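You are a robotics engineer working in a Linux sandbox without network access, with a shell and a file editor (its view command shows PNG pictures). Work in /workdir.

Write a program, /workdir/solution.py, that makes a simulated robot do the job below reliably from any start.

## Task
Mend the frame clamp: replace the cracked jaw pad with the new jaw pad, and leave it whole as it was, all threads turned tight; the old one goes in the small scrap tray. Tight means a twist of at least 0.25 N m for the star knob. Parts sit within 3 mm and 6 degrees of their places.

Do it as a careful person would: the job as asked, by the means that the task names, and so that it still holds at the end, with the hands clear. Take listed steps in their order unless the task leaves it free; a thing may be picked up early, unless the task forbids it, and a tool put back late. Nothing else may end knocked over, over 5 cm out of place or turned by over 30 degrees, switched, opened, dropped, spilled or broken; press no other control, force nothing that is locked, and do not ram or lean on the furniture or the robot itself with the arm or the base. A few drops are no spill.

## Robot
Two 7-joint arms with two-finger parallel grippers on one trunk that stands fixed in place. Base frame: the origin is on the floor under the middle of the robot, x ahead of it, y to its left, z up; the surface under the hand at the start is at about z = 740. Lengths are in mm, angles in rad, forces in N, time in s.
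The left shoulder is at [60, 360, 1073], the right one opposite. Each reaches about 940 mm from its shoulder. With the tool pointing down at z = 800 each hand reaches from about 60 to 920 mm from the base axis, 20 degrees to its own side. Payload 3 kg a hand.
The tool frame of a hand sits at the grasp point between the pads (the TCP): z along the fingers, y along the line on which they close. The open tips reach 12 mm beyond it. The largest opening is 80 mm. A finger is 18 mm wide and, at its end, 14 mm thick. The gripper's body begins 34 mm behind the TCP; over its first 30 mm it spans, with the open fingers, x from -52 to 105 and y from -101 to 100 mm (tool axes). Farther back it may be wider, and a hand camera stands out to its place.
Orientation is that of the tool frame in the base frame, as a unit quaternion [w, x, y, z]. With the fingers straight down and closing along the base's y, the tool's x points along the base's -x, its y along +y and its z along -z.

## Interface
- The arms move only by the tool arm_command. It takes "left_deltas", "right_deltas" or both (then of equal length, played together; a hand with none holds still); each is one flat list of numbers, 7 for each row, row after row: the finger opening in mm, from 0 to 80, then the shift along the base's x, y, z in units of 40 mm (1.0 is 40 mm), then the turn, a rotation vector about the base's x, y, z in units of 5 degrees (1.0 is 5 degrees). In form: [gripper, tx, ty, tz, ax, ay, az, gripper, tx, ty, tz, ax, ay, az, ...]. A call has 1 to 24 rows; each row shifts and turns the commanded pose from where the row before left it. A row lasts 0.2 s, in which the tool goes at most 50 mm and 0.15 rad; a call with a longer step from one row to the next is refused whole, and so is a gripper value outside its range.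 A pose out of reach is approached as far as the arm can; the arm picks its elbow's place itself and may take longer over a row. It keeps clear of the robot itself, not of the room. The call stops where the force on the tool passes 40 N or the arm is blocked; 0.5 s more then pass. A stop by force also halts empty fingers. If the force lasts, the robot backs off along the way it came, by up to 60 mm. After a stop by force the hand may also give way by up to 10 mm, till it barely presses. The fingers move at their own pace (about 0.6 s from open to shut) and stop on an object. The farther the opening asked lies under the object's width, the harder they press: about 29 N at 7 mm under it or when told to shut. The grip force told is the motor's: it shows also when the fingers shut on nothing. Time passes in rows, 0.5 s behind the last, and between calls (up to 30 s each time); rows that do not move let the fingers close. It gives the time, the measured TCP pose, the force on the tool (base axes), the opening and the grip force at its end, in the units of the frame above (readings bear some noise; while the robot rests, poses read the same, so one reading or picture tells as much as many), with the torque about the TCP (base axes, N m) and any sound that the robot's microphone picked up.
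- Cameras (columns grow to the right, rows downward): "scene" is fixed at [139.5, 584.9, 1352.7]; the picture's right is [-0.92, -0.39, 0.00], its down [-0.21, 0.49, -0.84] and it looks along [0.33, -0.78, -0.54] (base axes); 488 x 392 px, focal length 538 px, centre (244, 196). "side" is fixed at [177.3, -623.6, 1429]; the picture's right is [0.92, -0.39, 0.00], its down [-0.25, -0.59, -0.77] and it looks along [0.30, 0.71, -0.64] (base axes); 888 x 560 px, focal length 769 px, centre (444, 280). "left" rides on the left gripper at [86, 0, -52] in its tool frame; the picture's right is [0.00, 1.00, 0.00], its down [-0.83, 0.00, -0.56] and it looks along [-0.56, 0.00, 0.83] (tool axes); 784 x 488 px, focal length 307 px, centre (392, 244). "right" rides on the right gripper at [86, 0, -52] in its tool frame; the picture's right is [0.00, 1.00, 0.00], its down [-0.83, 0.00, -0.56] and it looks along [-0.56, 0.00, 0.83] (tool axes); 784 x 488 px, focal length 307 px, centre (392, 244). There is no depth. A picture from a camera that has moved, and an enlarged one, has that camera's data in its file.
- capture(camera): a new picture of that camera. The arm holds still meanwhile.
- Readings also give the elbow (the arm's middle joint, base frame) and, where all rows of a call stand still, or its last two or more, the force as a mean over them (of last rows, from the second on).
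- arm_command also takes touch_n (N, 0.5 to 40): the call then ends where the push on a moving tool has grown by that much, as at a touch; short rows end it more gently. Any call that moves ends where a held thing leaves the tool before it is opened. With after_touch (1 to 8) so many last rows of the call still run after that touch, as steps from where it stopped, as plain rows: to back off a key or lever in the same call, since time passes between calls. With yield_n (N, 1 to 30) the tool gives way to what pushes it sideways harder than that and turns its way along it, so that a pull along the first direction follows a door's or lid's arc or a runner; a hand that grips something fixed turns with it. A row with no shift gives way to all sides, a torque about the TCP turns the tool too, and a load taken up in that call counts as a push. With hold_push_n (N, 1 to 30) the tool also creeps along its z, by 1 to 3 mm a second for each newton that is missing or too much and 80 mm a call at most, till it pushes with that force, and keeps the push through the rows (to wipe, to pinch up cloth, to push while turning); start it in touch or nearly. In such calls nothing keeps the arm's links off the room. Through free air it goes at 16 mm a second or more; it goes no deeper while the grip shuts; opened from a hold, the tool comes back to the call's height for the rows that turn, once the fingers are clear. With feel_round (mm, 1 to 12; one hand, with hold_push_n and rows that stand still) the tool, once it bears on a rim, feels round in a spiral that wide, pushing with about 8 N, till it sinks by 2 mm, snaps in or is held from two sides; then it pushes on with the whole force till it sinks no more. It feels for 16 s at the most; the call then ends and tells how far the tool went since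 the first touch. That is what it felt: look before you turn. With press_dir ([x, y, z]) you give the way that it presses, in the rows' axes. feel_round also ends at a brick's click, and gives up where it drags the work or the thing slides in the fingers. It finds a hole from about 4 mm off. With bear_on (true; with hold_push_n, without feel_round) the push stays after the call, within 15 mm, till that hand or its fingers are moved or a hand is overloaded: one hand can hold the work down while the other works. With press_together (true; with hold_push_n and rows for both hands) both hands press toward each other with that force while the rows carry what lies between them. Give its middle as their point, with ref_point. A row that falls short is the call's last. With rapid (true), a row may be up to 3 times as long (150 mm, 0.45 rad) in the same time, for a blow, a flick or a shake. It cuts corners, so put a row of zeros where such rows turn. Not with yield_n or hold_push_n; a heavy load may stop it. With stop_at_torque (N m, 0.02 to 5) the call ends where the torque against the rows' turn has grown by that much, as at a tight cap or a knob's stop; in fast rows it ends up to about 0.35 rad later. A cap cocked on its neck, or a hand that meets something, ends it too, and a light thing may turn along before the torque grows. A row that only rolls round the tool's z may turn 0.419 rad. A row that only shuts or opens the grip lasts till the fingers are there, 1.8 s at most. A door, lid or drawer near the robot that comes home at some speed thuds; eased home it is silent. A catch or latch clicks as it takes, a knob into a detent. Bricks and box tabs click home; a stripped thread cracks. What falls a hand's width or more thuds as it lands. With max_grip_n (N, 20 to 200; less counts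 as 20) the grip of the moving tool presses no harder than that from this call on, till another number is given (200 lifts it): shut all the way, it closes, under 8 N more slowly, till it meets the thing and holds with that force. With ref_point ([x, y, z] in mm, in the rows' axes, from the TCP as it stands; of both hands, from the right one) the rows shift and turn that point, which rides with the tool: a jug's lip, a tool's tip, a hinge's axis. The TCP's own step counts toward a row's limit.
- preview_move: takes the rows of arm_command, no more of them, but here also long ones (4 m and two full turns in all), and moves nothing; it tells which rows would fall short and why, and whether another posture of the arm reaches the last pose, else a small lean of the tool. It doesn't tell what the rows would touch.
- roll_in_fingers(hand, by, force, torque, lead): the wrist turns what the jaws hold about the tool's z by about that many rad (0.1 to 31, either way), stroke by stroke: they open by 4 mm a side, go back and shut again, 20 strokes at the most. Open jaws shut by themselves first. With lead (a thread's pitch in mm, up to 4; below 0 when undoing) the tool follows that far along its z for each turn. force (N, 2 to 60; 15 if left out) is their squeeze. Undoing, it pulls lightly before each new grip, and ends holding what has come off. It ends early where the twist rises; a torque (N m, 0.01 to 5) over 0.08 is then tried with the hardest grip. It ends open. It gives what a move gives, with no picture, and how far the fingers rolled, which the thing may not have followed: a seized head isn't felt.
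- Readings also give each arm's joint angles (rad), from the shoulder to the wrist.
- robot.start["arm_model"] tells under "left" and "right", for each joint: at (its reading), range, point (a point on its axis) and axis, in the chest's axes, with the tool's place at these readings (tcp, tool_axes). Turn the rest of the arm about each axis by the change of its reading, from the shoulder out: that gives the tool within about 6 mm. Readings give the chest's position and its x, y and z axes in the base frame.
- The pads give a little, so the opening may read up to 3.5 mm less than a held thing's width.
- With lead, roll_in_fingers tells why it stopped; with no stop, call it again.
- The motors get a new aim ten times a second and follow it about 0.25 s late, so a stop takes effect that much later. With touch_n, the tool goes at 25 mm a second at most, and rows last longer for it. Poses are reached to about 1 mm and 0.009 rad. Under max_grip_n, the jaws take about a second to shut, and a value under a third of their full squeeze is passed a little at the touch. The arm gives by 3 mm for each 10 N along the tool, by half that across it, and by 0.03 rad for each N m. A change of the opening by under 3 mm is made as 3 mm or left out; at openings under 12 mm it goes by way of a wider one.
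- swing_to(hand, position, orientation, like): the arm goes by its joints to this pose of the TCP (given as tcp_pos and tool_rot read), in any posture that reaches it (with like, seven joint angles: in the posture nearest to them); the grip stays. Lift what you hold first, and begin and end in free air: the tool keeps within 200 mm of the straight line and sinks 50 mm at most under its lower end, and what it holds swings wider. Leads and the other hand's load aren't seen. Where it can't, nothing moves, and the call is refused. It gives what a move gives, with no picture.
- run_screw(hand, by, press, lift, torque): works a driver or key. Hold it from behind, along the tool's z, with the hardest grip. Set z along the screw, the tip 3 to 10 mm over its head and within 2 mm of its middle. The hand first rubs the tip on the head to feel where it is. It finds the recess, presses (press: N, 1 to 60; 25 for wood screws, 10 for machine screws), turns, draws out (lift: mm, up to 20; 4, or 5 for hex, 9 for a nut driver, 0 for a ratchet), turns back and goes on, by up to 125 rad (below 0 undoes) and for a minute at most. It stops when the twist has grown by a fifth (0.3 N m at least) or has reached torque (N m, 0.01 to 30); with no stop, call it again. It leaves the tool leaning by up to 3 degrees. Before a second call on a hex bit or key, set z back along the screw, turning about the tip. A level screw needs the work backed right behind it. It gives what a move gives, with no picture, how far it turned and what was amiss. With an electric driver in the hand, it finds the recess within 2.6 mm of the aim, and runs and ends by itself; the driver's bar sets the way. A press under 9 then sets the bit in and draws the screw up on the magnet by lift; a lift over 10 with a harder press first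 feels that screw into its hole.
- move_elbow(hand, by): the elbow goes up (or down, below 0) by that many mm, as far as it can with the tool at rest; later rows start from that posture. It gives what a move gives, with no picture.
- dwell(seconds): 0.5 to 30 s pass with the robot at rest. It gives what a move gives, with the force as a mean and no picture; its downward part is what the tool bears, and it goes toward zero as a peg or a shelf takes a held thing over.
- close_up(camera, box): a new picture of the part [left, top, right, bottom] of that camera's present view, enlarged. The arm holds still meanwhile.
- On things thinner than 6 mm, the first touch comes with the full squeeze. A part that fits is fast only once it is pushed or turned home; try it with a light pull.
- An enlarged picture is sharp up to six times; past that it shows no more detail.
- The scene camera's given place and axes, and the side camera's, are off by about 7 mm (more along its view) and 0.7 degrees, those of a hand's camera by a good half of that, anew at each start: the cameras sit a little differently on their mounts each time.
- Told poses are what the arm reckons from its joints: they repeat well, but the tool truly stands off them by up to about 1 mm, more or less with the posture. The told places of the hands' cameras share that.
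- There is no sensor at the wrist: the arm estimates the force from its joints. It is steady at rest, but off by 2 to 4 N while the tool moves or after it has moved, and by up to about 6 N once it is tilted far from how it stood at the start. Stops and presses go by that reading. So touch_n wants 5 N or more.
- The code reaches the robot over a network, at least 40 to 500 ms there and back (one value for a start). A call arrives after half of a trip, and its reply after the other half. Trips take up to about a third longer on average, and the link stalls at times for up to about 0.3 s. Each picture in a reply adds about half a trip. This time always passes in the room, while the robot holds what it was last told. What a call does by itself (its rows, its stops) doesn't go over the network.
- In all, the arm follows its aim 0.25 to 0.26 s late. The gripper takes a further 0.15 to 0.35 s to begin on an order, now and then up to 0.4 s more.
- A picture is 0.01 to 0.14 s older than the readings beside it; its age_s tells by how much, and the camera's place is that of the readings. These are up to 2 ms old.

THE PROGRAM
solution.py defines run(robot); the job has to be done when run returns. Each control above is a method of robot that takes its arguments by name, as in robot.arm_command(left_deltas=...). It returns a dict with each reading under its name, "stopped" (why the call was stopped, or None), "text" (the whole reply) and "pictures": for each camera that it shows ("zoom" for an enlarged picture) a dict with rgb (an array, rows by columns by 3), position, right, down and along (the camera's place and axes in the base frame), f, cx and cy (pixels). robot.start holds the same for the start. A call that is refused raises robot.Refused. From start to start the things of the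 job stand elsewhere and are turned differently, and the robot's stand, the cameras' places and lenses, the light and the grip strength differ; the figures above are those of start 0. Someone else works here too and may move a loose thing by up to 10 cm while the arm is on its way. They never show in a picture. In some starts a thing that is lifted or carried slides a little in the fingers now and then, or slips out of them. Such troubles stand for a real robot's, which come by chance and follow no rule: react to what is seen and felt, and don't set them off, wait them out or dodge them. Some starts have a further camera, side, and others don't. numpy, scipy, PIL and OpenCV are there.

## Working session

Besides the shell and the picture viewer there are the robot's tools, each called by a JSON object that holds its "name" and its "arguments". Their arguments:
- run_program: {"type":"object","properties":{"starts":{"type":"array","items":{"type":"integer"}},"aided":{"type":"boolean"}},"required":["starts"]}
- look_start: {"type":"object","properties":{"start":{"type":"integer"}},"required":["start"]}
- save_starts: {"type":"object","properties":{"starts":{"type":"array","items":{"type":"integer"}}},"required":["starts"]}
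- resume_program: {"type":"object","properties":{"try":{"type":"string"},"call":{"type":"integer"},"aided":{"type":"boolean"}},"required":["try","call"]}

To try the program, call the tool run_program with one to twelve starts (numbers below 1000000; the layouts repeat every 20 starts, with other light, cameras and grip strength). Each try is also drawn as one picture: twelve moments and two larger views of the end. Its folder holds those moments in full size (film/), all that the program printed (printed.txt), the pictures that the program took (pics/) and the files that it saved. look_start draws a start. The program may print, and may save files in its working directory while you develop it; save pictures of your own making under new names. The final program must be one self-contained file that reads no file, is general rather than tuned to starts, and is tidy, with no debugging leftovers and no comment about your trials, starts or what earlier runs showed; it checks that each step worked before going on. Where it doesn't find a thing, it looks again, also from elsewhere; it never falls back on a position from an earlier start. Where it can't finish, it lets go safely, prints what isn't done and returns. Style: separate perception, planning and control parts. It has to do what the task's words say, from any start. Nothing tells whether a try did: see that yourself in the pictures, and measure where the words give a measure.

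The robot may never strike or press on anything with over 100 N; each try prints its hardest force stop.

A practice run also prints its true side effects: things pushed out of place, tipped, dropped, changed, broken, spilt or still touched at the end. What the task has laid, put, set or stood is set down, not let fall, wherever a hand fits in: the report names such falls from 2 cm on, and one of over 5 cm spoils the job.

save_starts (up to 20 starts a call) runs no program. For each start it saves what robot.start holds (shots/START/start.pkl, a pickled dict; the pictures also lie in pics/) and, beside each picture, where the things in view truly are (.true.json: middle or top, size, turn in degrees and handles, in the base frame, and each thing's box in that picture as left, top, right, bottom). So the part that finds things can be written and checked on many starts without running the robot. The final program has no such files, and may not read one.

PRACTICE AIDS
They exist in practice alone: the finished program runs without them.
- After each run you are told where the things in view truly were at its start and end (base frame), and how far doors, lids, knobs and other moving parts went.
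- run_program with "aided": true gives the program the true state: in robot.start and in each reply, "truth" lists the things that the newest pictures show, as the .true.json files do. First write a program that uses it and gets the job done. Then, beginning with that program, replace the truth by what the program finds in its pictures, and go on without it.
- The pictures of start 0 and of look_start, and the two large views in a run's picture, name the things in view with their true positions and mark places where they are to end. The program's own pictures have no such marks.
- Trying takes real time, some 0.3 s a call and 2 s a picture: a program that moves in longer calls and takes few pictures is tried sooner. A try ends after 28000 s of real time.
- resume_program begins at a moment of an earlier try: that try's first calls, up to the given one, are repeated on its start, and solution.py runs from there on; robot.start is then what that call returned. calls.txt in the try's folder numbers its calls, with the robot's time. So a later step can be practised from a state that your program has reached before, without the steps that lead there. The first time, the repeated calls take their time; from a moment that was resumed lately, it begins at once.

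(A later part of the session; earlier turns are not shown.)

```bash
cd /workdir; ls; wc -l src/*.py devhook.py; cat src/g_control.py src/h_job.py
```

```text
P1.pkl
P2.pkl
ba.py
build.sh
dbg0.py
dev.py
devhook.py
lib0.py
lst.py
mm.py
mont.py
old
pics
runs
shapes_p.py
shots
solution.py
src
start0
t1.py
t2.py
t3.py
t4.py
v
x_collect.py
  100 src/a_geom.py
  103 src/b_models.py
  124 src/c_parts.py
  294 src/d_percep.py
  303 src/e_scene.py
  246 src/f_plan.py
   96 src/g_control.py
  427 src/h_job.py
   87 devhook.py
 1780 total
# =============================================================== control

TOUCH = 7.0


class Mishap(Exception):
    """A step did not go as planned; it can be tried again after a new look."""


class Hand:
    """One arm with its gripper and camera.

    Poses are those of the tool as the camera's told place implies them.
    `aim` is the pose last asked for, from which the next row starts.
    """

    def __init__(self, robot, side):
        self.robot, self.side = robot, side
        self.reach = Reach(side)
        self.camera, self.calibrated = Camera(), False
        self.offset, self.looks = np.zeros(3), 0
        self.read(robot.start)
        self.aim, self.doubt = self.pose.copy(), 1.0
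        self.order = min(self.opening, 80.0)

    def read(self, reply):
        w, x, y, z = reply[f"{self.side}_tool_rot"]
        self.pose = shift(*(np.array(reply[f"{self.side}_tcp_pos"]) - self.offset))
        self.pose[:3, :3] = Rotation.from_quat([x, y, z, w]).as_matrix()
        self.force = np.array(reply[f"{self.side}_force"])
        self.torque = np.array(reply[f"{self.side}_torque"])
        self.opening = reply[f"{self.side}_grip_width"]

    def follow(self, poses, **stops):
        """Runs the tool through poses, one row each. Tells whether it got to the end."""
        for first in range(0, len(poses), 24):
            path, rows = [self.aim, *poses[first:first + 24]], []
            for before, after in zip(path, path[1:]):
                rows += [self.order, *((after - before)[:3, 3] / 40),
                         *(np.degrees(rotation_vector(after @ inverse(before))) / 5)]
            reply = self.robot.arm_command(**{f"{self.side}_deltas": [float(v) for v in rows]}, **stops)
            self.read(reply)
            self.aim = path[-1].copy()
            if reply["stopped"]:
                self.aim, self.doubt = self.pose.copy(), 0.3
                return False
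        return True

    def move(self, *waypoints, step=45.0, **stops):
        """Goes straight from each waypoint to the next. Tells whether it got to the end."""
        corners = [self.aim, *waypoints]
        return self.follow([pose for start, end in zip(corners, corners[1:])
                            for pose in self.reach.between(start, end, step)], **stops)

    def go(self, *waypoints, step=45.0):
        """Moves through free air, and learns from the arrival where the rows start from."""
        if not self.move(*waypoints, step=step):
            raise Mishap(f"the {self.side} hand was stopped on its way")
        error = self.pose[:3, 3] - self.aim[:3, 3]
        if np.linalg.norm(error) > 4 or twist_between(self.pose, self.aim) > 3:
            self.aim, self.doubt = self.pose.copy(), 0.3
            raise Mishap(f"the {self.side} hand fell short of its aim")
        self.doubt += 0.01
        gain = self.doubt / (self.doubt + 0.11)
        self.aim = nudge([*(gain * error), 0, 0, 0]) @ self.aim
        self.aim[:3, :3] = self.aim[:3, :3] @ nudge(
            [0, 0, 0, *(gain * rotation_vector(inverse(self.aim) @ self.pose))])[:3, :3]
        self.doubt *= 1 - gain

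    def lower(self, tool, slow_from, beyond=6.0):
        """Feels its way down to a pose and a little past it. Gives how far above it the tool ended."""
        near = shift(z=min(slow_from, self.aim[2, 3] - tool[2, 3])) @ tool
        self.follow(self.reach.between(self.aim, near, 5.0)
                    + self.reach.between(near, shift(z=-beyond) @ tool, 1.8), touch_n=TOUCH)
        return self.pose[2, 3] - tool[2, 3]

    def set_fingers(self, opening):
        self.order = float(np.clip(opening, 0, 80))
        self.follow([self.aim])

    def look(self, points=None, margin=12.0):
        """Takes a picture, enlarged to these points of the base frame if any are given."""
        if points is None:
            picture = self.robot.capture(camera=self.side)["pictures"][self.side]
        else:
            box = frame_box(apply(inverse(self.pose @ MOUNT @ self.camera.correction), points), margin)
            picture = self.robot.close_up(camera=self.side, box=box)["pictures"]["zoom"]
        view = View(picture, self.camera, self.opening)
        self.looks += 1
        change = (self.pose[:3, 3] - view.tool[:3, 3]) / min(self.looks, 12)
        self.offset += change
        self.aim = shift(*-change) @ self.aim
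        self.pose = shift(*-change) @ self.pose
        return view


# =============================================================== the job

HOVER = 65.0
HIGH = 1090.0
TIGHTENING_TORQUE = 0.45
MAX_STEPS, MAX_MISHAPS = 70, 14


class Stuck(Exception):
    """The job can't be finished."""


class Job:
    """Deals with one part after another, each time going by what was last seen."""

    def __init__(self, robot):
        self.hands = [Hand(robot, side) for side in ("left", "right")]
        self.hand = self.hands[0]
        self.scene = Scene()
        self.held = self.pinch = self.hold_error = None
        self.failed_grips = []
        self.must_regrip = self.tight = False

    def run(self):
        self.get_bearings()
        mishaps = 0
        for _ in range(MAX_STEPS):
            try:
                if not self.step():
                    return
            except Mishap as mishap:
                print(f"Trying again: {mishap}.")
                mishaps += 1
                if mishaps > MAX_MISHAPS:
                    raise Stuck(str(mishap)) from mishap
                self.recover()
        raise Stuck("it took too many steps")

    def step(self):
        """Does what the state of the bench calls for next. Tells whether there was anything."""
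        scene = self.scene
        missing = [part for part in (*scene.parts, scene.tray) if part.pose is None]
        errand = next_errand(scene)
        if self.held is not None:
            self.put(*errand)
        elif missing:
            self.search(missing[0])
        elif errand is None and self.tight:
            return False
        elif errand is None:
            self.tighten()
        elif errand[0] is scene.knob and scene.on_stud():
            self.unscrew()
        else:
            self.take(*errand)
        return True

    def recover(self):
        """Gets the hand free and up, so that the next step can start afresh."""
        hand = self.hand
        if self.held is not None and not self.is_holding():
            self.forget_load()
        if self.held is None:
            hand.set_fingers(max(hand.order, hand.opening + 10))
        if hand.aim[2, 3] < self.scene.level + 160:
            hand.move(shift(z=40) @ hand.aim, step=10)

    # ---- getting about

    def stow(self, hand):
        hand.go(at_height(hand.aim, max(hand.aim[2, 3], HIGH)), shift(400, 500 * hand.reach.sign, HIGH) @ DOWN)

    def use(self, hand):
        if hand is not self.hand:
            self.stow(self.hand)
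            self.hand = hand
        if not hand.calibrated:
            self.go_high(self.overview())
            self.calibrate()
            self.scene.learn_wood(hand.look())

    def overview(self, forward=0.0, sideways=0.0):
        """A high pose from which the camera looks nearly straight down on the board."""
        base = self.scene.base.pose
        x, y = (580.0, 20.0) if base is None else base[:2, 3] + (20, 0)
        return self.hand.reach.drawn_in(shift(x + forward, y + sideways, HIGH) @ turn("y", 28) @ DOWN)

    def go_high(self, tool):
        self.hand.go(at_height(self.hand.aim, max(self.hand.aim[2, 3], HIGH)), tool)

    def travel(self, tool):
        hand = self.hand
        points = hand_underside(max(hand.order, hand.opening), hand.opening)
        if self.held is not None:
            points = np.concatenate([points, self.held.points[::3]])
        hand.go(*Relief(self.scene).route(hand.reach, hand.aim, tool, points))

    # ---- finding things

    def calibrate(self):
        hand = self.hand
        for openings in ((70, 24), (60, 34)):
            gauges = []
            for opening in openings:
                hand.set_fingers(opening)
                gauges.append(hand.look(apply(hand.pose, finger_marks(opening).points), 18))
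            hand.set_fingers(80)
            if calibrate_on_fingers(gauges) > SURE_SUPPORT:
                hand.calibrated = True
                return gauges
        raise Stuck(f"the {hand.side} camera does not show its fingers clearly")

    def get_bearings(self):
        """Calibrates the working hand's camera, measures the clamp and maps the board."""
        hand, scene = self.hand, self.scene
        self.stow(self.hands[1])
        self.go_high(self.overview())
        gauges = self.calibrate()
        for forward, sideways in ((0, 0), (-100, -150), (-100, 180), (100, -100), (100, 150)):
            scene.base.pose = None
            self.go_high(self.overview(forward, sideways))
            if not scene.spot_clamp(hand.look()):
                continue
            self.go_high(self.overview())
            wide, views = hand.look(), []
            for angle in (80, 0, -80):
                target = apply(scene.base.pose, (10, 0, 56))
                tool = hand.reach.drawn_in(viewpoint(target, 200, hand.reach.easy_yaw(target) + angle))
                hand.go(*([] if views else [at_height(tool, HIGH)]), tool)
                views.append(hand.look(apply(scene.base.pose, lattice([-50, 78], [-25, 25], [10, 104])), 10))
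            if scene.measure_clamp(views, gauges):
                scene.learn_wood(wide)
                scene.map_board(wide)
                return
        raise Stuck("the clamp was not found")

    def look_for(self, part, wide):
        """Enlarges each place of a wide view that may be the part. Tells whether it was found."""
        size = np.ptp(part.shape.points, axis=0).max()
        return any(self.scene.recognise(self.hand.look(place[None], 0.7 * size + 15), part, place)
                   for place in self.scene.likely_places(wide, part)[:4])

    def search(self, part):
        self.use(self.hands[0])
        self.hand.order = 80.0
        for forward, sideways in ((0, 0), (60, 130), (60, -130), (-120, 150), (-120, -150)):
            self.go_high(self.overview(forward, sideways))
            if self.look_for(part, self.hand.look()):
                return
        raise Stuck(f"the {part.name} was not found")

    def inspect(self, part, slack=FLAT_SLACK):
        """Looks at a part from where the hand is. Tells whether it is where it was believed to be."""
        scene = self.scene
        if scene.on_clamp(part):
            view = self.hand.look(np.concatenate([part.points, self.clamp_corners()]), 6)
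            scene.refit_clamp(view)
        else:
            view = self.hand.look(part.points, 20)
        return scene.confirm(view, part, slack)

    def clamp_corners(self):
        return apply(self.scene.base.pose, lattice([-49, 78], [-25, 25], [10, 60]))

    # ---- taking and putting

    def choices(self, part, kind, relief):
        """The goals of a part, then those to fall back on."""
        scene = self.scene
        if kind == "seat":
            yield seat_goals(scene, part)
        if kind == "tray" and scene.tray.pose is not None:
            yield tray_goals(scene, part)
        yield parking_goals(scene, part, relief)

    def choose_grip(self, part, kind):
        relief = Relief(self.scene, part)
        for goals in self.choices(part, kind, relief):
            for hand in self.hands:
                grip = plan_take(part, goals, hand.aim, hand.reach, relief, self.failed_grips)
                if grip is not None:
                    return hand, grip
        raise Stuck(f"no hand can take the {part.name} where it lies")

    def take(self, part, kind):
        hand, grip = self.choose_grip(part, kind)
        for _ in range(3):
            self.use(hand)
            hand.order = grip.opening
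            self.travel(shift(z=HOVER) @ grip.tool)
            if not self.inspect(part):
                return
            hand, grip = self.choose_grip(part, kind)
            if hand is self.hand and gap_xy(grip.tool, hand.aim) < 12 and twist_between(grip.tool, hand.aim) < 25:
                break
        else:
            raise Mishap(f"the {part.name} keeps moving")
        lead_in = part.design.lead_in if self.scene.on_clamp(part) else 0.0
        self.reach_for(part, grip)
        self.grasp(part, grip.pinch)
        if not hand.move(shift(z=lead_in + 6) @ hand.aim, step=5, touch_n=15):
            raise Mishap(f"the {part.name} did not come up freely")

    def reach_for(self, part, grip):
        hand = self.hand
        hand.order = grip.opening
        hand.go(at_height(grip.tool, hand.aim[2, 3]))
        if hand.lower(grip.tool, slow_from=4, beyond=0) > 2.5:
            self.failed_grips.append(grip.tool)
            part.pose = None
            raise Mishap(f"the fingers met something on their way to the {part.name}")

    def shut_on(self, part, pinch):
        hand = self.hand
        hand.set_fingers(pinch.width - 10)
        if not -4 < hand.opening - pinch.width < 3:
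            self.failed_grips.append(hand.aim)
            part.pose = None
            hand.set_fingers(pinch.width + 12)
            raise Mishap(f"the fingers did not shut on the {part.name}")

    def grasp(self, part, pinch):
        """Shuts on a part and measures how it sits between the fingers."""
        self.shut_on(part, pinch)
        view = self.hand.look(part.points, 10)
        expected = centred(inverse(view.tool) @ part.pose, pinch)
        part.pose, part.in_hand = expected, True
        self.held, self.pinch, self.must_regrip = part, pinch, False
        seen = self.scene.fit_held(view, part, pinch)
        self.hold_error = np.zeros(3) if seen is None else sight_error(view, part, seen)
        if seen is not None:
            part.pose = shift(*-self.hold_error) @ seen

    def is_holding(self):
        return self.hand.opening > max(self.pinch.width - 6, 2.0)

    def forget_load(self):
        self.held.pose, self.held.in_hand = None, False
        self.held = None

    def check_hold(self, also=()):
        """Measures anew how the held part sits. Gives the view, which shows the other points too."""
        hand, part = self.hand, self.held
        if not self.is_holding():
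            raise Mishap(f"the {part.name} slipped out")
        view = hand.look(np.concatenate([apply(hand.pose, part.points), *also]), 10)
        seen = self.scene.fit_held(view, part, self.pinch)
        if seen is not None:
            part.pose = shift(*-self.hold_error) @ seen
        return view

    def choose_put(self, part, kind):
        relief = Relief(self.scene)
        for goals in self.choices(part, "board" if self.must_regrip else kind, relief):
            put = plan_put(part.pose, self.pinch, self.hand.aim, goals, self.hand.reach, relief)
            if put is not None:
                return goals.kind, put
        raise Stuck(f"there is no place to set down the {part.name}")

    def put(self, part, kind):
        hand, scene = self.hand, self.scene
        if not self.is_holding():
            raise Mishap(f"the {part.name} slipped out")
        kind, put = self.choose_put(part, kind)
        if kind == "seat":
            self.travel(shift(z=max(HOVER, part.design.lead_in + 20)) @ put.tool)
            scene.refit_clamp(self.check_hold([self.clamp_corners()]))
            self.insert(part)
            return
        self.travel(shift(z=HOVER if kind == "tray" else 42) @ put.tool)
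        view = self.check_hold([scene.tray.points] if kind == "tray" else [])
        if kind == "tray" and not scene.confirm(view, scene.tray):
            self.look_for(scene.tray, hand.look())
            return
        kind, put = self.choose_put(part, kind)
        self.travel(shift(z=42) @ put.tool)
        if hand.lower(put.tool, slow_from=6, beyond=12) > 5:
            scene.bare &= np.linalg.norm(grid_points(0) - at_height(put.tool, 0)[:3, 3], axis=2) > 50
            raise Mishap(f"something is in the way of the {part.name}")
        self.release(part, put, resting_z=(put.tool @ part.pose)[2, 3])

    def insert(self, part):
        """Lowers the held part into its seat, feeling round it if it catches on the rim."""
        hand, entry = self.hand, part.design.lead_in - THREAD_LENGTH * (part is self.scene.knob)
        for aside in SEARCH_PATTERN:
            for _ in range(2):
                kind, put = self.choose_put(part, "seat")
                if kind != "seat":
                    self.must_regrip = True
                    return
                if part is self.scene.knob:
                    put = put._replace(tool=wound_back(put.tool, self.scene.base.pose[:3, 3], hand.reach))
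                above = shift(z=entry + 6) @ put.tool @ shift(*aside)
                arrived = gap_xy(above, hand.aim) < 4 and abs((above - hand.aim)[2, 3]) < 4
                hand.go(at_height(above, max(above[2, 3], hand.aim[2, 3])), above, step=25)
                if arrived:
                    break
                self.check_hold()
            short = hand.lower(put.tool @ shift(*aside), slow_from=entry + 6)
            if not self.is_holding():
                raise Mishap(f"the {part.name} slipped out")
            if part is self.scene.knob and short < 2 and self.start_thread():
                return
            if part is not self.scene.knob and short < 3:
                self.release(part, put, resting_z=(put.tool @ part.pose)[2, 3])
                return
            hand.go(shift(z=max(entry + 12 - short, 8)) @ hand.aim, step=8)
        self.must_regrip = True
        raise Mishap(f"the {part.name} does not go into its place")

    def let_go(self, part, opening, resting_z):
        hand = self.hand
        if not self.is_holding():
            raise Mishap(f"the {part.name} slipped out")
        part.pose, part.in_hand, self.held = at_height(hand.pose @ part.pose, resting_z), False, None
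        hand.set_fingers(opening)

    def release(self, part, put, resting_z):
        """Lets go, draws back and looks whether the part stayed where it was put."""
        self.let_go(part, put.opening, resting_z)
        self.hand.go(shift(z=HOVER) @ self.hand.aim, step=22)
        if self.inspect(part, LOOSE_SLACK):
            part.pose = settled(part, resting_z)

    # ---- the knob

    def grip_knob(self, way):
        """Takes a new grip on the knob, at the far end of the wrist's play."""
        hand, knob = self.hands[0], self.scene.knob
        self.use(hand)
        grip = knob_grip(knob, hand.reach, way)
        hand.order = grip.opening
        if gap_xy(hand.aim, knob.pose) < 6 and abs((hand.aim - grip.tool)[2, 3]) < 4:
            back = hand.reach.yaw(grip.tool) - hand.reach.yaw(hand.aim)
            if not hand.follow(helix(hand.aim, knob.pose[:3, 3], back, 0, 22)):
                raise Mishap("the open fingers caught on the star knob")
            found = self.scene.confirm(hand.look(knob.points, 8), knob, (1, 1, 0.05, 0.05, 0.05, 5))
            if found:
                grip = knob_grip(knob, hand.reach, way)
                hand.go(grip.tool)
        else:
            self.travel(shift(z=HOVER) @ grip.tool)
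            found = self.inspect(knob)
            if found:
                grip = knob_grip(knob, hand.reach, way)
                self.reach_for(knob, grip)
        if not found:
            raise Mishap("the star knob is not where it should be")
        self.shut_on(knob, grip.pinch)
        return grip

    def turn_knob(self, way, step, **stops):
        """Turns the gripped knob as far as the wrist goes. Tells whether it went all the way."""
        hand, knob = self.hand, self.scene.knob
        axis, start = knob.pose[:3, 3], hand.reach.yaw(hand.aim)
        stroke = way * hand.reach.WRIST_PLAY - hand.reach.wrist_turn(hand.aim)
        through = hand.follow(helix(hand.aim, axis, stroke, PITCH, step), **stops)
        knob.pose = helix(knob.pose, axis, hand.reach.yaw(hand.pose) - start, PITCH, 360)[-1]
        return through

    def knob_is_free(self):
        """Pulls lightly on the gripped knob, and puts it back if it holds."""
        hand = self.hand
        start, height, pull = hand.aim, hand.pose[2, 3], hand.force[2]
        hand.move(shift(z=3.5) @ start, step=1.8)
        if hand.pose[2, 3] - height + 0.3 * (hand.force[2] - pull) > 1.2:
            return True
        hand.move(start, step=1.8)
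        return False

    def unscrew(self):
        hand, scene = self.hands[0], self.scene
        self.tight = False
        while scene.knob_rise() < THREAD_LENGTH + 5:
            grip = self.grip_knob(1)
            if not self.turn_knob(1, 22):
                raise Mishap("the star knob does not turn")
            if scene.knob_rise() > THREAD_LENGTH - 3 and self.knob_is_free():
                scene.knob.pose = shift(z=3.5) @ scene.knob.pose
                self.grasp(scene.knob, grip.pinch)
                hand.move(shift(z=12) @ hand.aim, step=4, touch_n=15)
                return
            hand.set_fingers(grip.opening)
        raise Stuck("the star knob does not come off")

    def start_thread(self):
        """Turns the held knob on the stud, and lets go of it if it has caught."""
        hand, knob = self.hand, self.scene.knob
        axis = (hand.aim @ knob.pose)[:3, 3]
        hand.move(shift(z=-1) @ hand.aim)
        stroke = -hand.reach.WRIST_PLAY - hand.reach.wrist_turn(hand.aim)
        hand.follow(helix(hand.aim, axis, stroke, PITCH, 15), stop_at_torque=TIGHTENING_TORQUE)
        hand.move(shift(z=1) @ hand.aim)
        if self.knob_is_free():
            return False
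        self.let_go(knob, 66, self.scene.seat(knob)[2, 3] + THREAD_LENGTH + PITCH * stroke / 360)
        knob.pose = settled(knob, knob.pose[2, 3])
        return True

    def tighten(self):
        hand, scene = self.hands[0], self.scene
        while scene.knob_rise() > -3:
            grip = self.grip_knob(-1)
            step = 22 if scene.knob_rise() > 2.2 else 6
            stopped = not self.turn_knob(-1, step, stop_at_torque=TIGHTENING_TORQUE)
            hand.set_fingers(grip.opening)
            if stopped:
                self.tight = True
                hand.go(shift(z=HOVER) @ hand.aim, step=22)
                self.inspect(scene.knob, LOOSE_SLACK)
                return
        raise Stuck("the star knob does not get tight")

    # ---- the end

    def finish(self):
        self.stow(self.hand)


def run(robot):
    job = Job(robot)
    try:
        job.run()
        print("The clamp is mended and the cracked pad is in the scrap tray.")
    except (Stuck, Mishap) as reason:
        print(f"Not finished: {reason}.")
    job.finish()
```

```bash
cd /workdir; cat src/f_plan.py; cat devhook.py
```

```text
# ============================================================== planning

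class Reach:
    """Which tool poses one arm takes with ease, and how it goes between them."""

    SPAN = 797.0
    WRIST_PLAY = 140.0

    def __init__(self, side):
        self.sign = 1 if side == "left" else -1
        self.shoulder = np.array([60.0, 360.0 * self.sign, 1073.0])

    def easy_yaw(self, points):
        """The tool's yaw at which the wrist is in the middle of its play."""
        out = points - self.shoulder
        return np.degrees(np.arctan2(out[..., 1], out[..., 0])) - 44 * self.sign

    def wrist_turn(self, tools):
        yaw = np.degrees(np.arctan2(-tools[..., 0, 1], tools[..., 1, 1]))
        return wrap(yaw - self.easy_yaw(tools[..., :3, 3]))

    def yaw(self, tools):
        return self.easy_yaw(tools[..., :3, 3]) + self.wrist_turn(tools)

    def span(self, tools):
        """How far the wrist is from the shoulder."""
        return np.linalg.norm(tools[..., :3, 3] - 210 * tools[..., :3, 2] - self.shoulder, axis=-1)

    def drawn_in(self, tool):
        """The pose, moved level toward the shoulder until it is well within reach."""
        while self.span(tool) > self.SPAN - 40:
            tool = shift(*5 * unit((self.shoulder - tool[:3, 3])[:2])) @ tool
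        return tool

    def strain(self, tools):
        """How awkward each tool pose is; infinite if the arm can't take it."""
        tilt = np.degrees(np.arccos(np.clip(-tools[..., 2, 2], -1, 1)))
        wrist = np.abs(self.wrist_turn(tools))
        return np.where((self.span(tools) < self.SPAN) & (wrist < self.WRIST_PLAY) & (tilt < 52),
                        (wrist / 100) ** 2 + tilt / 8, np.inf)

    def between(self, start, end, step):
        """Poses along a straight line, with the wrist turning the way that it can."""
        yaws = self.yaw(start), self.yaw(end)
        upright = turn("z", -yaws[0]) @ start
        tilt = rotation_vector(turn("z", -yaws[1]) @ end @ inverse(upright))
        way = end[:3, 3] - start[:3, 3]
        angle = np.hypot(yaws[1] - yaws[0], np.degrees(np.linalg.norm(tilt)))
        count = int(np.ceil(max(np.linalg.norm(way) / step, angle / 8.0, 1)))
        poses = []
        for share in np.arange(1, count + 1) / count:
            pose = turn("z", yaws[0] + share * (yaws[1] - yaws[0])) @ nudge([0, 0, 0, *(share * tilt)]) @ upright
            pose[:3, 3] = start[:3, 3] + share * way
            poses.append(pose)
        return poses


class Relief:
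    """How high things stand on the bench. Whatever is well off the board counts as tall."""

    def __init__(self, scene, without=None):
        x, y, _ = np.moveaxis(grid_points(0), 2, 0)
        beside = np.maximum(y - y[scene.board].max(), y[scene.board].min() - y) - 60
        behind = 3 * (x - x[scene.board].max() - 25)
        heights = np.where(scene.board, scene.level, scene.level - BOARD_THICKNESS)
        heights = (heights + np.maximum(np.clip(beside, 0, 120), np.clip(behind, 0, 280))).astype(np.float32)
        bodies = [Body(CRADLE, scene.base.pose)] + [b for b in scene.bodies(without) if not b.in_hand]
        triangles = np.concatenate([apply(body.pose, body.shape.triangles) for body in bodies])
        tops = triangles[:, :, 2].max(1)
        things = np.zeros_like(heights)
        for index in np.argsort(tops):
            cv2.fillConvexPoly(things, cells(triangles[index]), float(tops[index]))
        self.taken = things > 0
        self.heights = cv2.dilate(np.maximum(heights, things), np.ones((3, 3), np.uint8))
        self.level = scene.level

    def clearance(self, tool, points):
        placed = apply(tool, points)
        return float(np.min(placed[:, 2] - on_grid(self.heights, placed)))

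    def route(self, reach, start, end, points):
        """Waypoints on which these points of the tool pass over all things, also over moved ones."""
        height = -np.inf
        for tool in reach.between(start, end, 8.0):
            room = min(self.clearance(tool, points), apply(tool, points)[:, 2].min() - self.level - 30)
            if room < 9:
                height = max(height, tool[2, 3] + 9 - room)
        raised = [at_height(pose, height) for pose in (start, end) if pose[2, 3] < height]
        return raised + [end]


Grip = namedtuple("Grip", "tool pinch opening cost")
Goals = namedtuple("Goals", "kind poses costs")


def pinch_pose(part, pinch, side, tilt=0.0):
    """The tool pose that takes a part by a pinch, from as nearly above as can be."""
    across = side * part.pose[:3, :3] @ np.asarray(pinch.axis, float)
    along = unit(across[2] * across - (0, 0, 1))
    tool = shift(*apply(part.pose, pinch.middle))
    tool[:3, :3] = np.column_stack([np.cross(across, along), across, along])
    return tool @ turn("y", tilt) @ shift(z=-pinch.rise)


def possible_grips(part, reach, relief):
    for pinch, (room, squeeze_cost) in itertools.product(part.design.pinches, ((16, 0), (7, 2))):
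        if abs(part.pose[2, :3] @ pinch.axis) > 0.75:
            continue
        points = hand_underside(pinch.width + room, pinch.width)
        for side, tilt in itertools.product((1, -1), (0, 10, -10, 20, -20, 32, -32, 45, -45)):
            tool = pinch_pose(part, pinch, side, tilt)
            cost = float(reach.strain(tool)) + squeeze_cost
            lift = max(0.0, 1.0 - relief.clearance(tool, points)) if np.isfinite(cost) else np.inf
            if lift <= pinch.spare:
                yield Grip(shift(z=lift) @ tool, pinch, pinch.width + room, cost + lift / 8)


def plan_put(hold, pinch, start, goals, reach, relief):
    """The easiest way to bring a part, held at `hold` in the tool frame, to one of its goals."""
    tools = goals.poses @ inverse(hold)
    costs = goals.costs + reach.strain(tools) + np.abs(reach.yaw(tools) - reach.yaw(start)) / 200
    for room in (12, 6):
        points = hand_underside(pinch.width + room, pinch.width)
        for index in np.argsort(costs)[:150]:
            if np.isfinite(costs[index]) and relief.clearance(tools[index], points) > -0.8:
                return Grip(tools[index], pinch, pinch.width + room, costs[index] + (12 - room) / 6)
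    return None


def plan_take(part, goals, start, reach, relief, failures):
    """The grip with which a part is best taken and brought to one of its goals, or None."""
    def effort(grip):
        again = sum(gap_xy(grip.tool, tool) < 10 and twist_between(grip.tool, tool) < 8 for tool in failures)
        return grip.cost + 1.5 * again + abs(reach.yaw(grip.tool) - reach.yaw(start)) / 400

    best, chosen = np.inf, None
    for grip in sorted(possible_grips(part, reach, relief), key=effort):
        if effort(grip) >= best:
            break
        put = plan_put(inverse(grip.tool) @ part.pose, grip.pinch, grip.tool, goals, reach, relief)
        if put is not None and effort(grip) + put.cost < best:
            best, chosen = effort(grip) + put.cost, grip
    return chosen


def seat_goals(scene, part):
    if part is scene.knob:
        poses = [scene.seat(part) @ shift(z=THREAD_LENGTH) @ spin for spin in spins(12)]
    else:
        poses = [scene.seat(part) @ twin for twin in part.design.twins]
    return Goals("seat", np.array(poses), np.zeros(len(poses)))


def resting(part, orientation):
    """A part's pose in some orientation, with its middle over the origin and its foot at zero."""
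    pose = shift(*-apply(orientation, part.shape.middle)) @ orientation
    return shift(z=-apply(pose, part.shape.points)[:, 2].min()) @ pose


def tray_goals(scene, part):
    poses, costs = [], []
    for rest, spin in itertools.product(part.design.rests, spins(15)):
        pose = resting(part, spin @ rest)
        room = np.array([49.0, 38.0]) - np.abs(apply(pose, part.shape.points)[:, :2]).max(0)
        for place in lattice([-1, 0, 1], [-1, 0, 1]) * np.clip(room - 6, 0, None):
            poses.append(scene.tray.pose @ shift(*place, TRAY_FLOOR) @ pose)
            costs.append(np.linalg.norm(place) / 15)
    return Goals("tray", np.array(poses), np.array(costs))


def parking_goals(scene, part, relief):
    """Upright places on plain board, clear of all things and near the clamp."""
    def distances(mask):
        return CELL * cv2.distanceTransform(mask.astype(np.uint8), cv2.DIST_L2, 5)

    free = (distances(scene.bare) > 10) & (distances(~relief.taken) > 30)
    stud = scene.base.pose[:3, 3]
    places = stud + lattice(np.arange(-190, 31, 20), np.arange(-260, 261, 20), [0])
    flips = [np.eye(4), turn("x", 180)] if part is scene.washer else [np.eye(4)]
    poses, costs = [], []
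    for spin, flip in itertools.product(spins(15), flips):
        pose = resting(part, spin @ flip)
        fits = on_grid(free, places[:, None] + apply(pose, part.shape.points[::5])).all(1)
        poses += [shift(*place) @ pose for place in places[fits]]
        costs += [np.linalg.norm(place - stud) / 100 for place in places[fits]]
    return Goals("board", np.array(poses).reshape(-1, 4, 4), np.array(costs))


def next_errand(scene):
    """The part to be dealt with next and where it is to go, or None when all are in place."""
    order = [scene.new_pad, scene.jaw, scene.washer, scene.knob]
    done = list(itertools.takewhile(scene.is_seated, order[:3]))
    if len(done) == 3 and scene.on_stud():
        done.append(scene.knob)
    in_the_way = sorted((part for part in scene.parts if part not in done and scene.on_clamp(part)),
                        key=lambda part: -part.points[:, 2].min())
    open_jobs = ([] if scene.is_scrapped() else [scene.old_pad]) + order[len(done):]
    queue = [part for part in scene.parts if part.in_hand] + in_the_way + open_jobs
    if not queue:
        return None
    part = queue[0]
    if part is scene.old_pad:
        return part, "tray"
    return part, "seat" if part is order[len(done):][0] and in_the_way in ([], [part]) else "board"


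def frame_box(points, margin):
    """The part of a hand camera's picture that holds these points of its frame."""
    depth = np.maximum(points[:, 2:], 30.0)
    pixels = HAND_PICTURE / 2 + HAND_FOCAL * points[:, :2] / depth
    low = np.clip((pixels - HAND_FOCAL * margin / depth).min(0), 0, HAND_PICTURE)
    high = np.clip((pixels + HAND_FOCAL * margin / depth).max(0), 0, HAND_PICTURE)
    size = HAND_PICTURE * np.clip(((high - low) / HAND_PICTURE).max(), 1 / 5, 1)
    corner = np.clip((low + high - size) / 2, 0, HAND_PICTURE - size)
    return [int(round(value)) for value in (*corner, *(corner + size))]


def viewpoint(target, distance, yaw, pitch=0.0):
    """The tool pose at which the hand's camera looks at a point from that far."""
    tool = turn("z", yaw) @ turn("y", pitch) @ DOWN
    return shift(*(np.asarray(target) - apply(tool @ MOUNT, (0, 0, distance)))) @ tool


def helix(start, axis_point, degrees, lead, step):
    """Poses that roll the tool about an upright axis, rising by `lead` for each turn."""
    count = max(1, int(np.ceil(abs(degrees) / step)))
    return [shift(z=lead * angle / 360) @ about(axis_point, turn("z", angle)) @ start
            for angle in degrees * np.arange(1, count + 1) / count]


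def knob_grip(knob, reach, way):
    """The grip on the knob from which the wrist can turn farthest that way (1 undoes)."""
    tools = [pinch_pose(knob, pinch, side) for pinch in KNOB.pinches for side in (1, -1)]
    index = min((i for i, tool in enumerate(tools) if abs(reach.wrist_turn(tool)) < reach.WRIST_PLAY),
                key=lambda i: way * reach.wrist_turn(tools[i]))
    return Grip(tools[index], KNOB.pinches[index // 2], 66.0, 0.0)


def wound_back(tool, axis_point, reach):
    """The same pose about an upright axis, with all the wrist's play left for turning clockwise."""
    return about(axis_point, turn("z", reach.WRIST_PLAY - 4 - reach.wrist_turn(tool))) @ tool


SEARCH_PATTERN = [(0, 0), (0, 0), (1.2, 0), (-1.2, 0), (0, 1.2), (0, -1.2), (2.4, 0), (-2.4, 0)]




# ======== development only
import pickle as _pk, time as _t, traceback as _tb
np.set_printoptions(suppress=True,precision=2,linewidth=200)
_S=dict(n=0,truth={},time=0,job=None,views={})
def _log(*a): print(f"[{_S['time']:.0f}]",*a,flush=True)
class _Spy:
    def __init__(s,r): s.r=r; s.start=r.start; s.Refused=r.Refused; s.calls=0; s.note(r.start)
    def note(s,rep):
        for t in rep.get('truth') or []: _S['truth'][t['name']]=t
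        _S['time']=rep.get('time_s',_S['time'])
    def __getattr__(s,k):
        f=getattr(s.r,k)
        def g(**kw):
            s.calls+=1; _S['calls']=s.calls
            rep=f(**kw); s.note(rep)
            if k=='arm_command':
                h='left' if 'left_deltas' in kw else 'right'
                ex=' | '.join(l for l in rep['text'].split('\n') if l and not l.startswith(('left_','right_','chest','time_s','truth','stopped')))[:200]
                o={a:b for a,b in kw.items() if 'deltas' not in a}
                if rep['stopped'] or 'stop_at_torque' in o or 'sound' in ex:
                    _log(f"   c{s.calls} {o} p={rep[h+'_tcp_pos']} w={rep[h+'_grip_width']} F={rep[h+'_force']} T={rep[h+'_torque']} stop={str(rep['stopped'])[:110]} {ex}")
            return rep
        return g
def _true(p):
    for n,t in _S['truth'].items():
        if p.name in n: return t
def _cmp(p,tool=None):
    if p.pose is None: return 'None'
    P=p.pose if not p.in_hand else tool@p.pose
    m=apply(P,p.shape.middle); t=_true(p); s=f"{m} yaw {heading(P):.1f} lean {lean(P):.1f}"
    if t: s+=f" | true-est {np.array(t['centre'])-m} yaw {t['yaw']} tilt {t.get('tilt')}"
    return s
def _wrap(cls,name,after=None,before=None):
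    f=getattr(cls,name)
    def g(s,*a,**k):
        if before: before(s,*a,**k)
        t=_t.process_time(); r=f(s,*a,**k); _S['dt']=_t.process_time()-t
        if after: after(s,r,*a,**k)
        return r
    setattr(cls,name,g)
_fit=fit
def fit(views,slacks,*a,**k):
    r=_fit(views,slacks,*a,**k); _S['sup']=[round(float(x),2) for x in r.values()]; return r
def _pic(view,bodies,tag):
    im=view.rgb[:,:,::-1].copy()
    bodies=[b for b in bodies if b.pose is not None]
    for b in bodies:
        for u,v in view.pixels(visible_edges(view,b,bodies)[0]): cv2.circle(im,(int(u*16),int(v*16)),12,(255,0,255),-1,cv2.LINE_AA,4)
    cv2.putText(im,f"{view.n} {tag}",(3,20),0,0.7,(0,255,255),2); cv2.imwrite(f"o{view.n:03d}.jpg",im,[1,85])
def _looked(h,v,*a,**k):
    _S['n']+=1; v.n=_S['n']; sc=_S['job'].scene
    _pk.dump(dict(pic=dict(rgb=v.rgb,f=v.f,cx=v.centre[0]+.5,cy=v.centre[1]+.5,position=v.told[:3,3],right=v.told[:3,0],down=v.told[:3,1],along=v.told[:3,2]),opening=v.opening,corr=v.camera.correction,wood=v.camera.wood,
      level=sc.level,base=sc.base.pose,board=np.packbits(sc.board),parts={p.name:(p.pose,p.in_hand) for p in sc.parts+[sc.tray]},truth=dict(_S['truth'])),open(f"v{v.n:03d}.pkl",'wb'))
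_wrap(Hand,'look',_looked)
def _conf(s,r,view,p,*a):
    _log(f"  v{view.n} confirm {p.name} {r} sup {_S['sup']} like {s.likeness(view,p) if r else -1:.2f} {_cmp(p)}"); _pic(view,s.bodies(),p.name)
_wrap(Scene,'confirm',_conf)
def _rec(s,r,view,p,place):
    _log(f"  v{view.n} recognise {p.name} at {place} {r} {_cmp(p)} cpu {_S['dt']:.1f}"); _pic(view,s.bodies(),'rec '+p.name)
_wrap(Scene,'recognise',_rec)
_wrap(Scene,'refit_clamp',lambda s,r,view:_log(f"  v{view.n} base {r:.2f} {s.base.pose[:3,3]} {heading(s.base.pose):.2f}"))
_wrap(Scene,'measure_clamp',lambda s,r,*a:_log(f"  clamp {r} {_S['sup']} {s.base.pose[:3,3]} {heading(s.base.pose):.2f}"))
def _held(s,r,view,p,pinch):
    if r is None: _log(f"  v{view.n} held {p.name} FAILED {_S['sup']}"); _pic(view,[p],'held?'); return
    b=Part(p.name,p.design,p.colour); b.pose=r; b.in_hand=True
    _log(f"  v{view.n} held {p.name} sup {_S['sup']} w {view.opening} change {b.middle-p.middle} rot {np.degrees(rotation_vector(r@inverse(p.pose)))} {_cmp(b,view.tool)}"); _pic(view,[b],'held')
_wrap(Scene,'fit_held',_held)
for _n in 'take put search unscrew tighten insert recover start_thread finish'.split():
    _wrap(Job,_n,before=lambda s,*a,_n=_n:_log(f"== {_n}",*[getattr(x,'name',x) for x in a],f"(after call {_S.get('calls',0)})"))
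_wrap(Job,'choose_grip',lambda s,r,*a:_log(f"  grip {r[0].side} {r[1].tool[:3,3]} yaw {r[0].reach.yaw(r[1].tool):.0f} tilt {180-lean(r[1].tool):.0f} open {r[1].opening:.0f} cpu {_S['dt']:.1f}"))
_wrap(Hand,'lower',lambda s,r,tool,*a,**k:_log(f"  lower to {tool[:3,3]} yaw {s.reach.yaw(tool):.0f} tilt {180-lean(tool):.1f} short {r:.2f} off {(s.pose-tool)[:2,3]} F {s.force}"))
_wrap(Job,'knob_is_free',lambda s,r:_log(f"  free {r} z {s.hand.pose[2,3]:.1f} F {s.hand.force}"))
_run=run
_init=Job.__init__
def _i(s,r): _S['job']=s; _init(s,r)
Job.__init__=_i
def run(robot):
    import sys,io
    out=sys.stdout
    with open('log.txt','w') as f:
        sys.stdout=f
        try: _run(_Spy(robot))
        except Exception: _tb.print_exc(file=f)
        finally: sys.stdout=out
    print(''.join(l for l in open('log.txt') if not l.startswith('['))[-900:])
```

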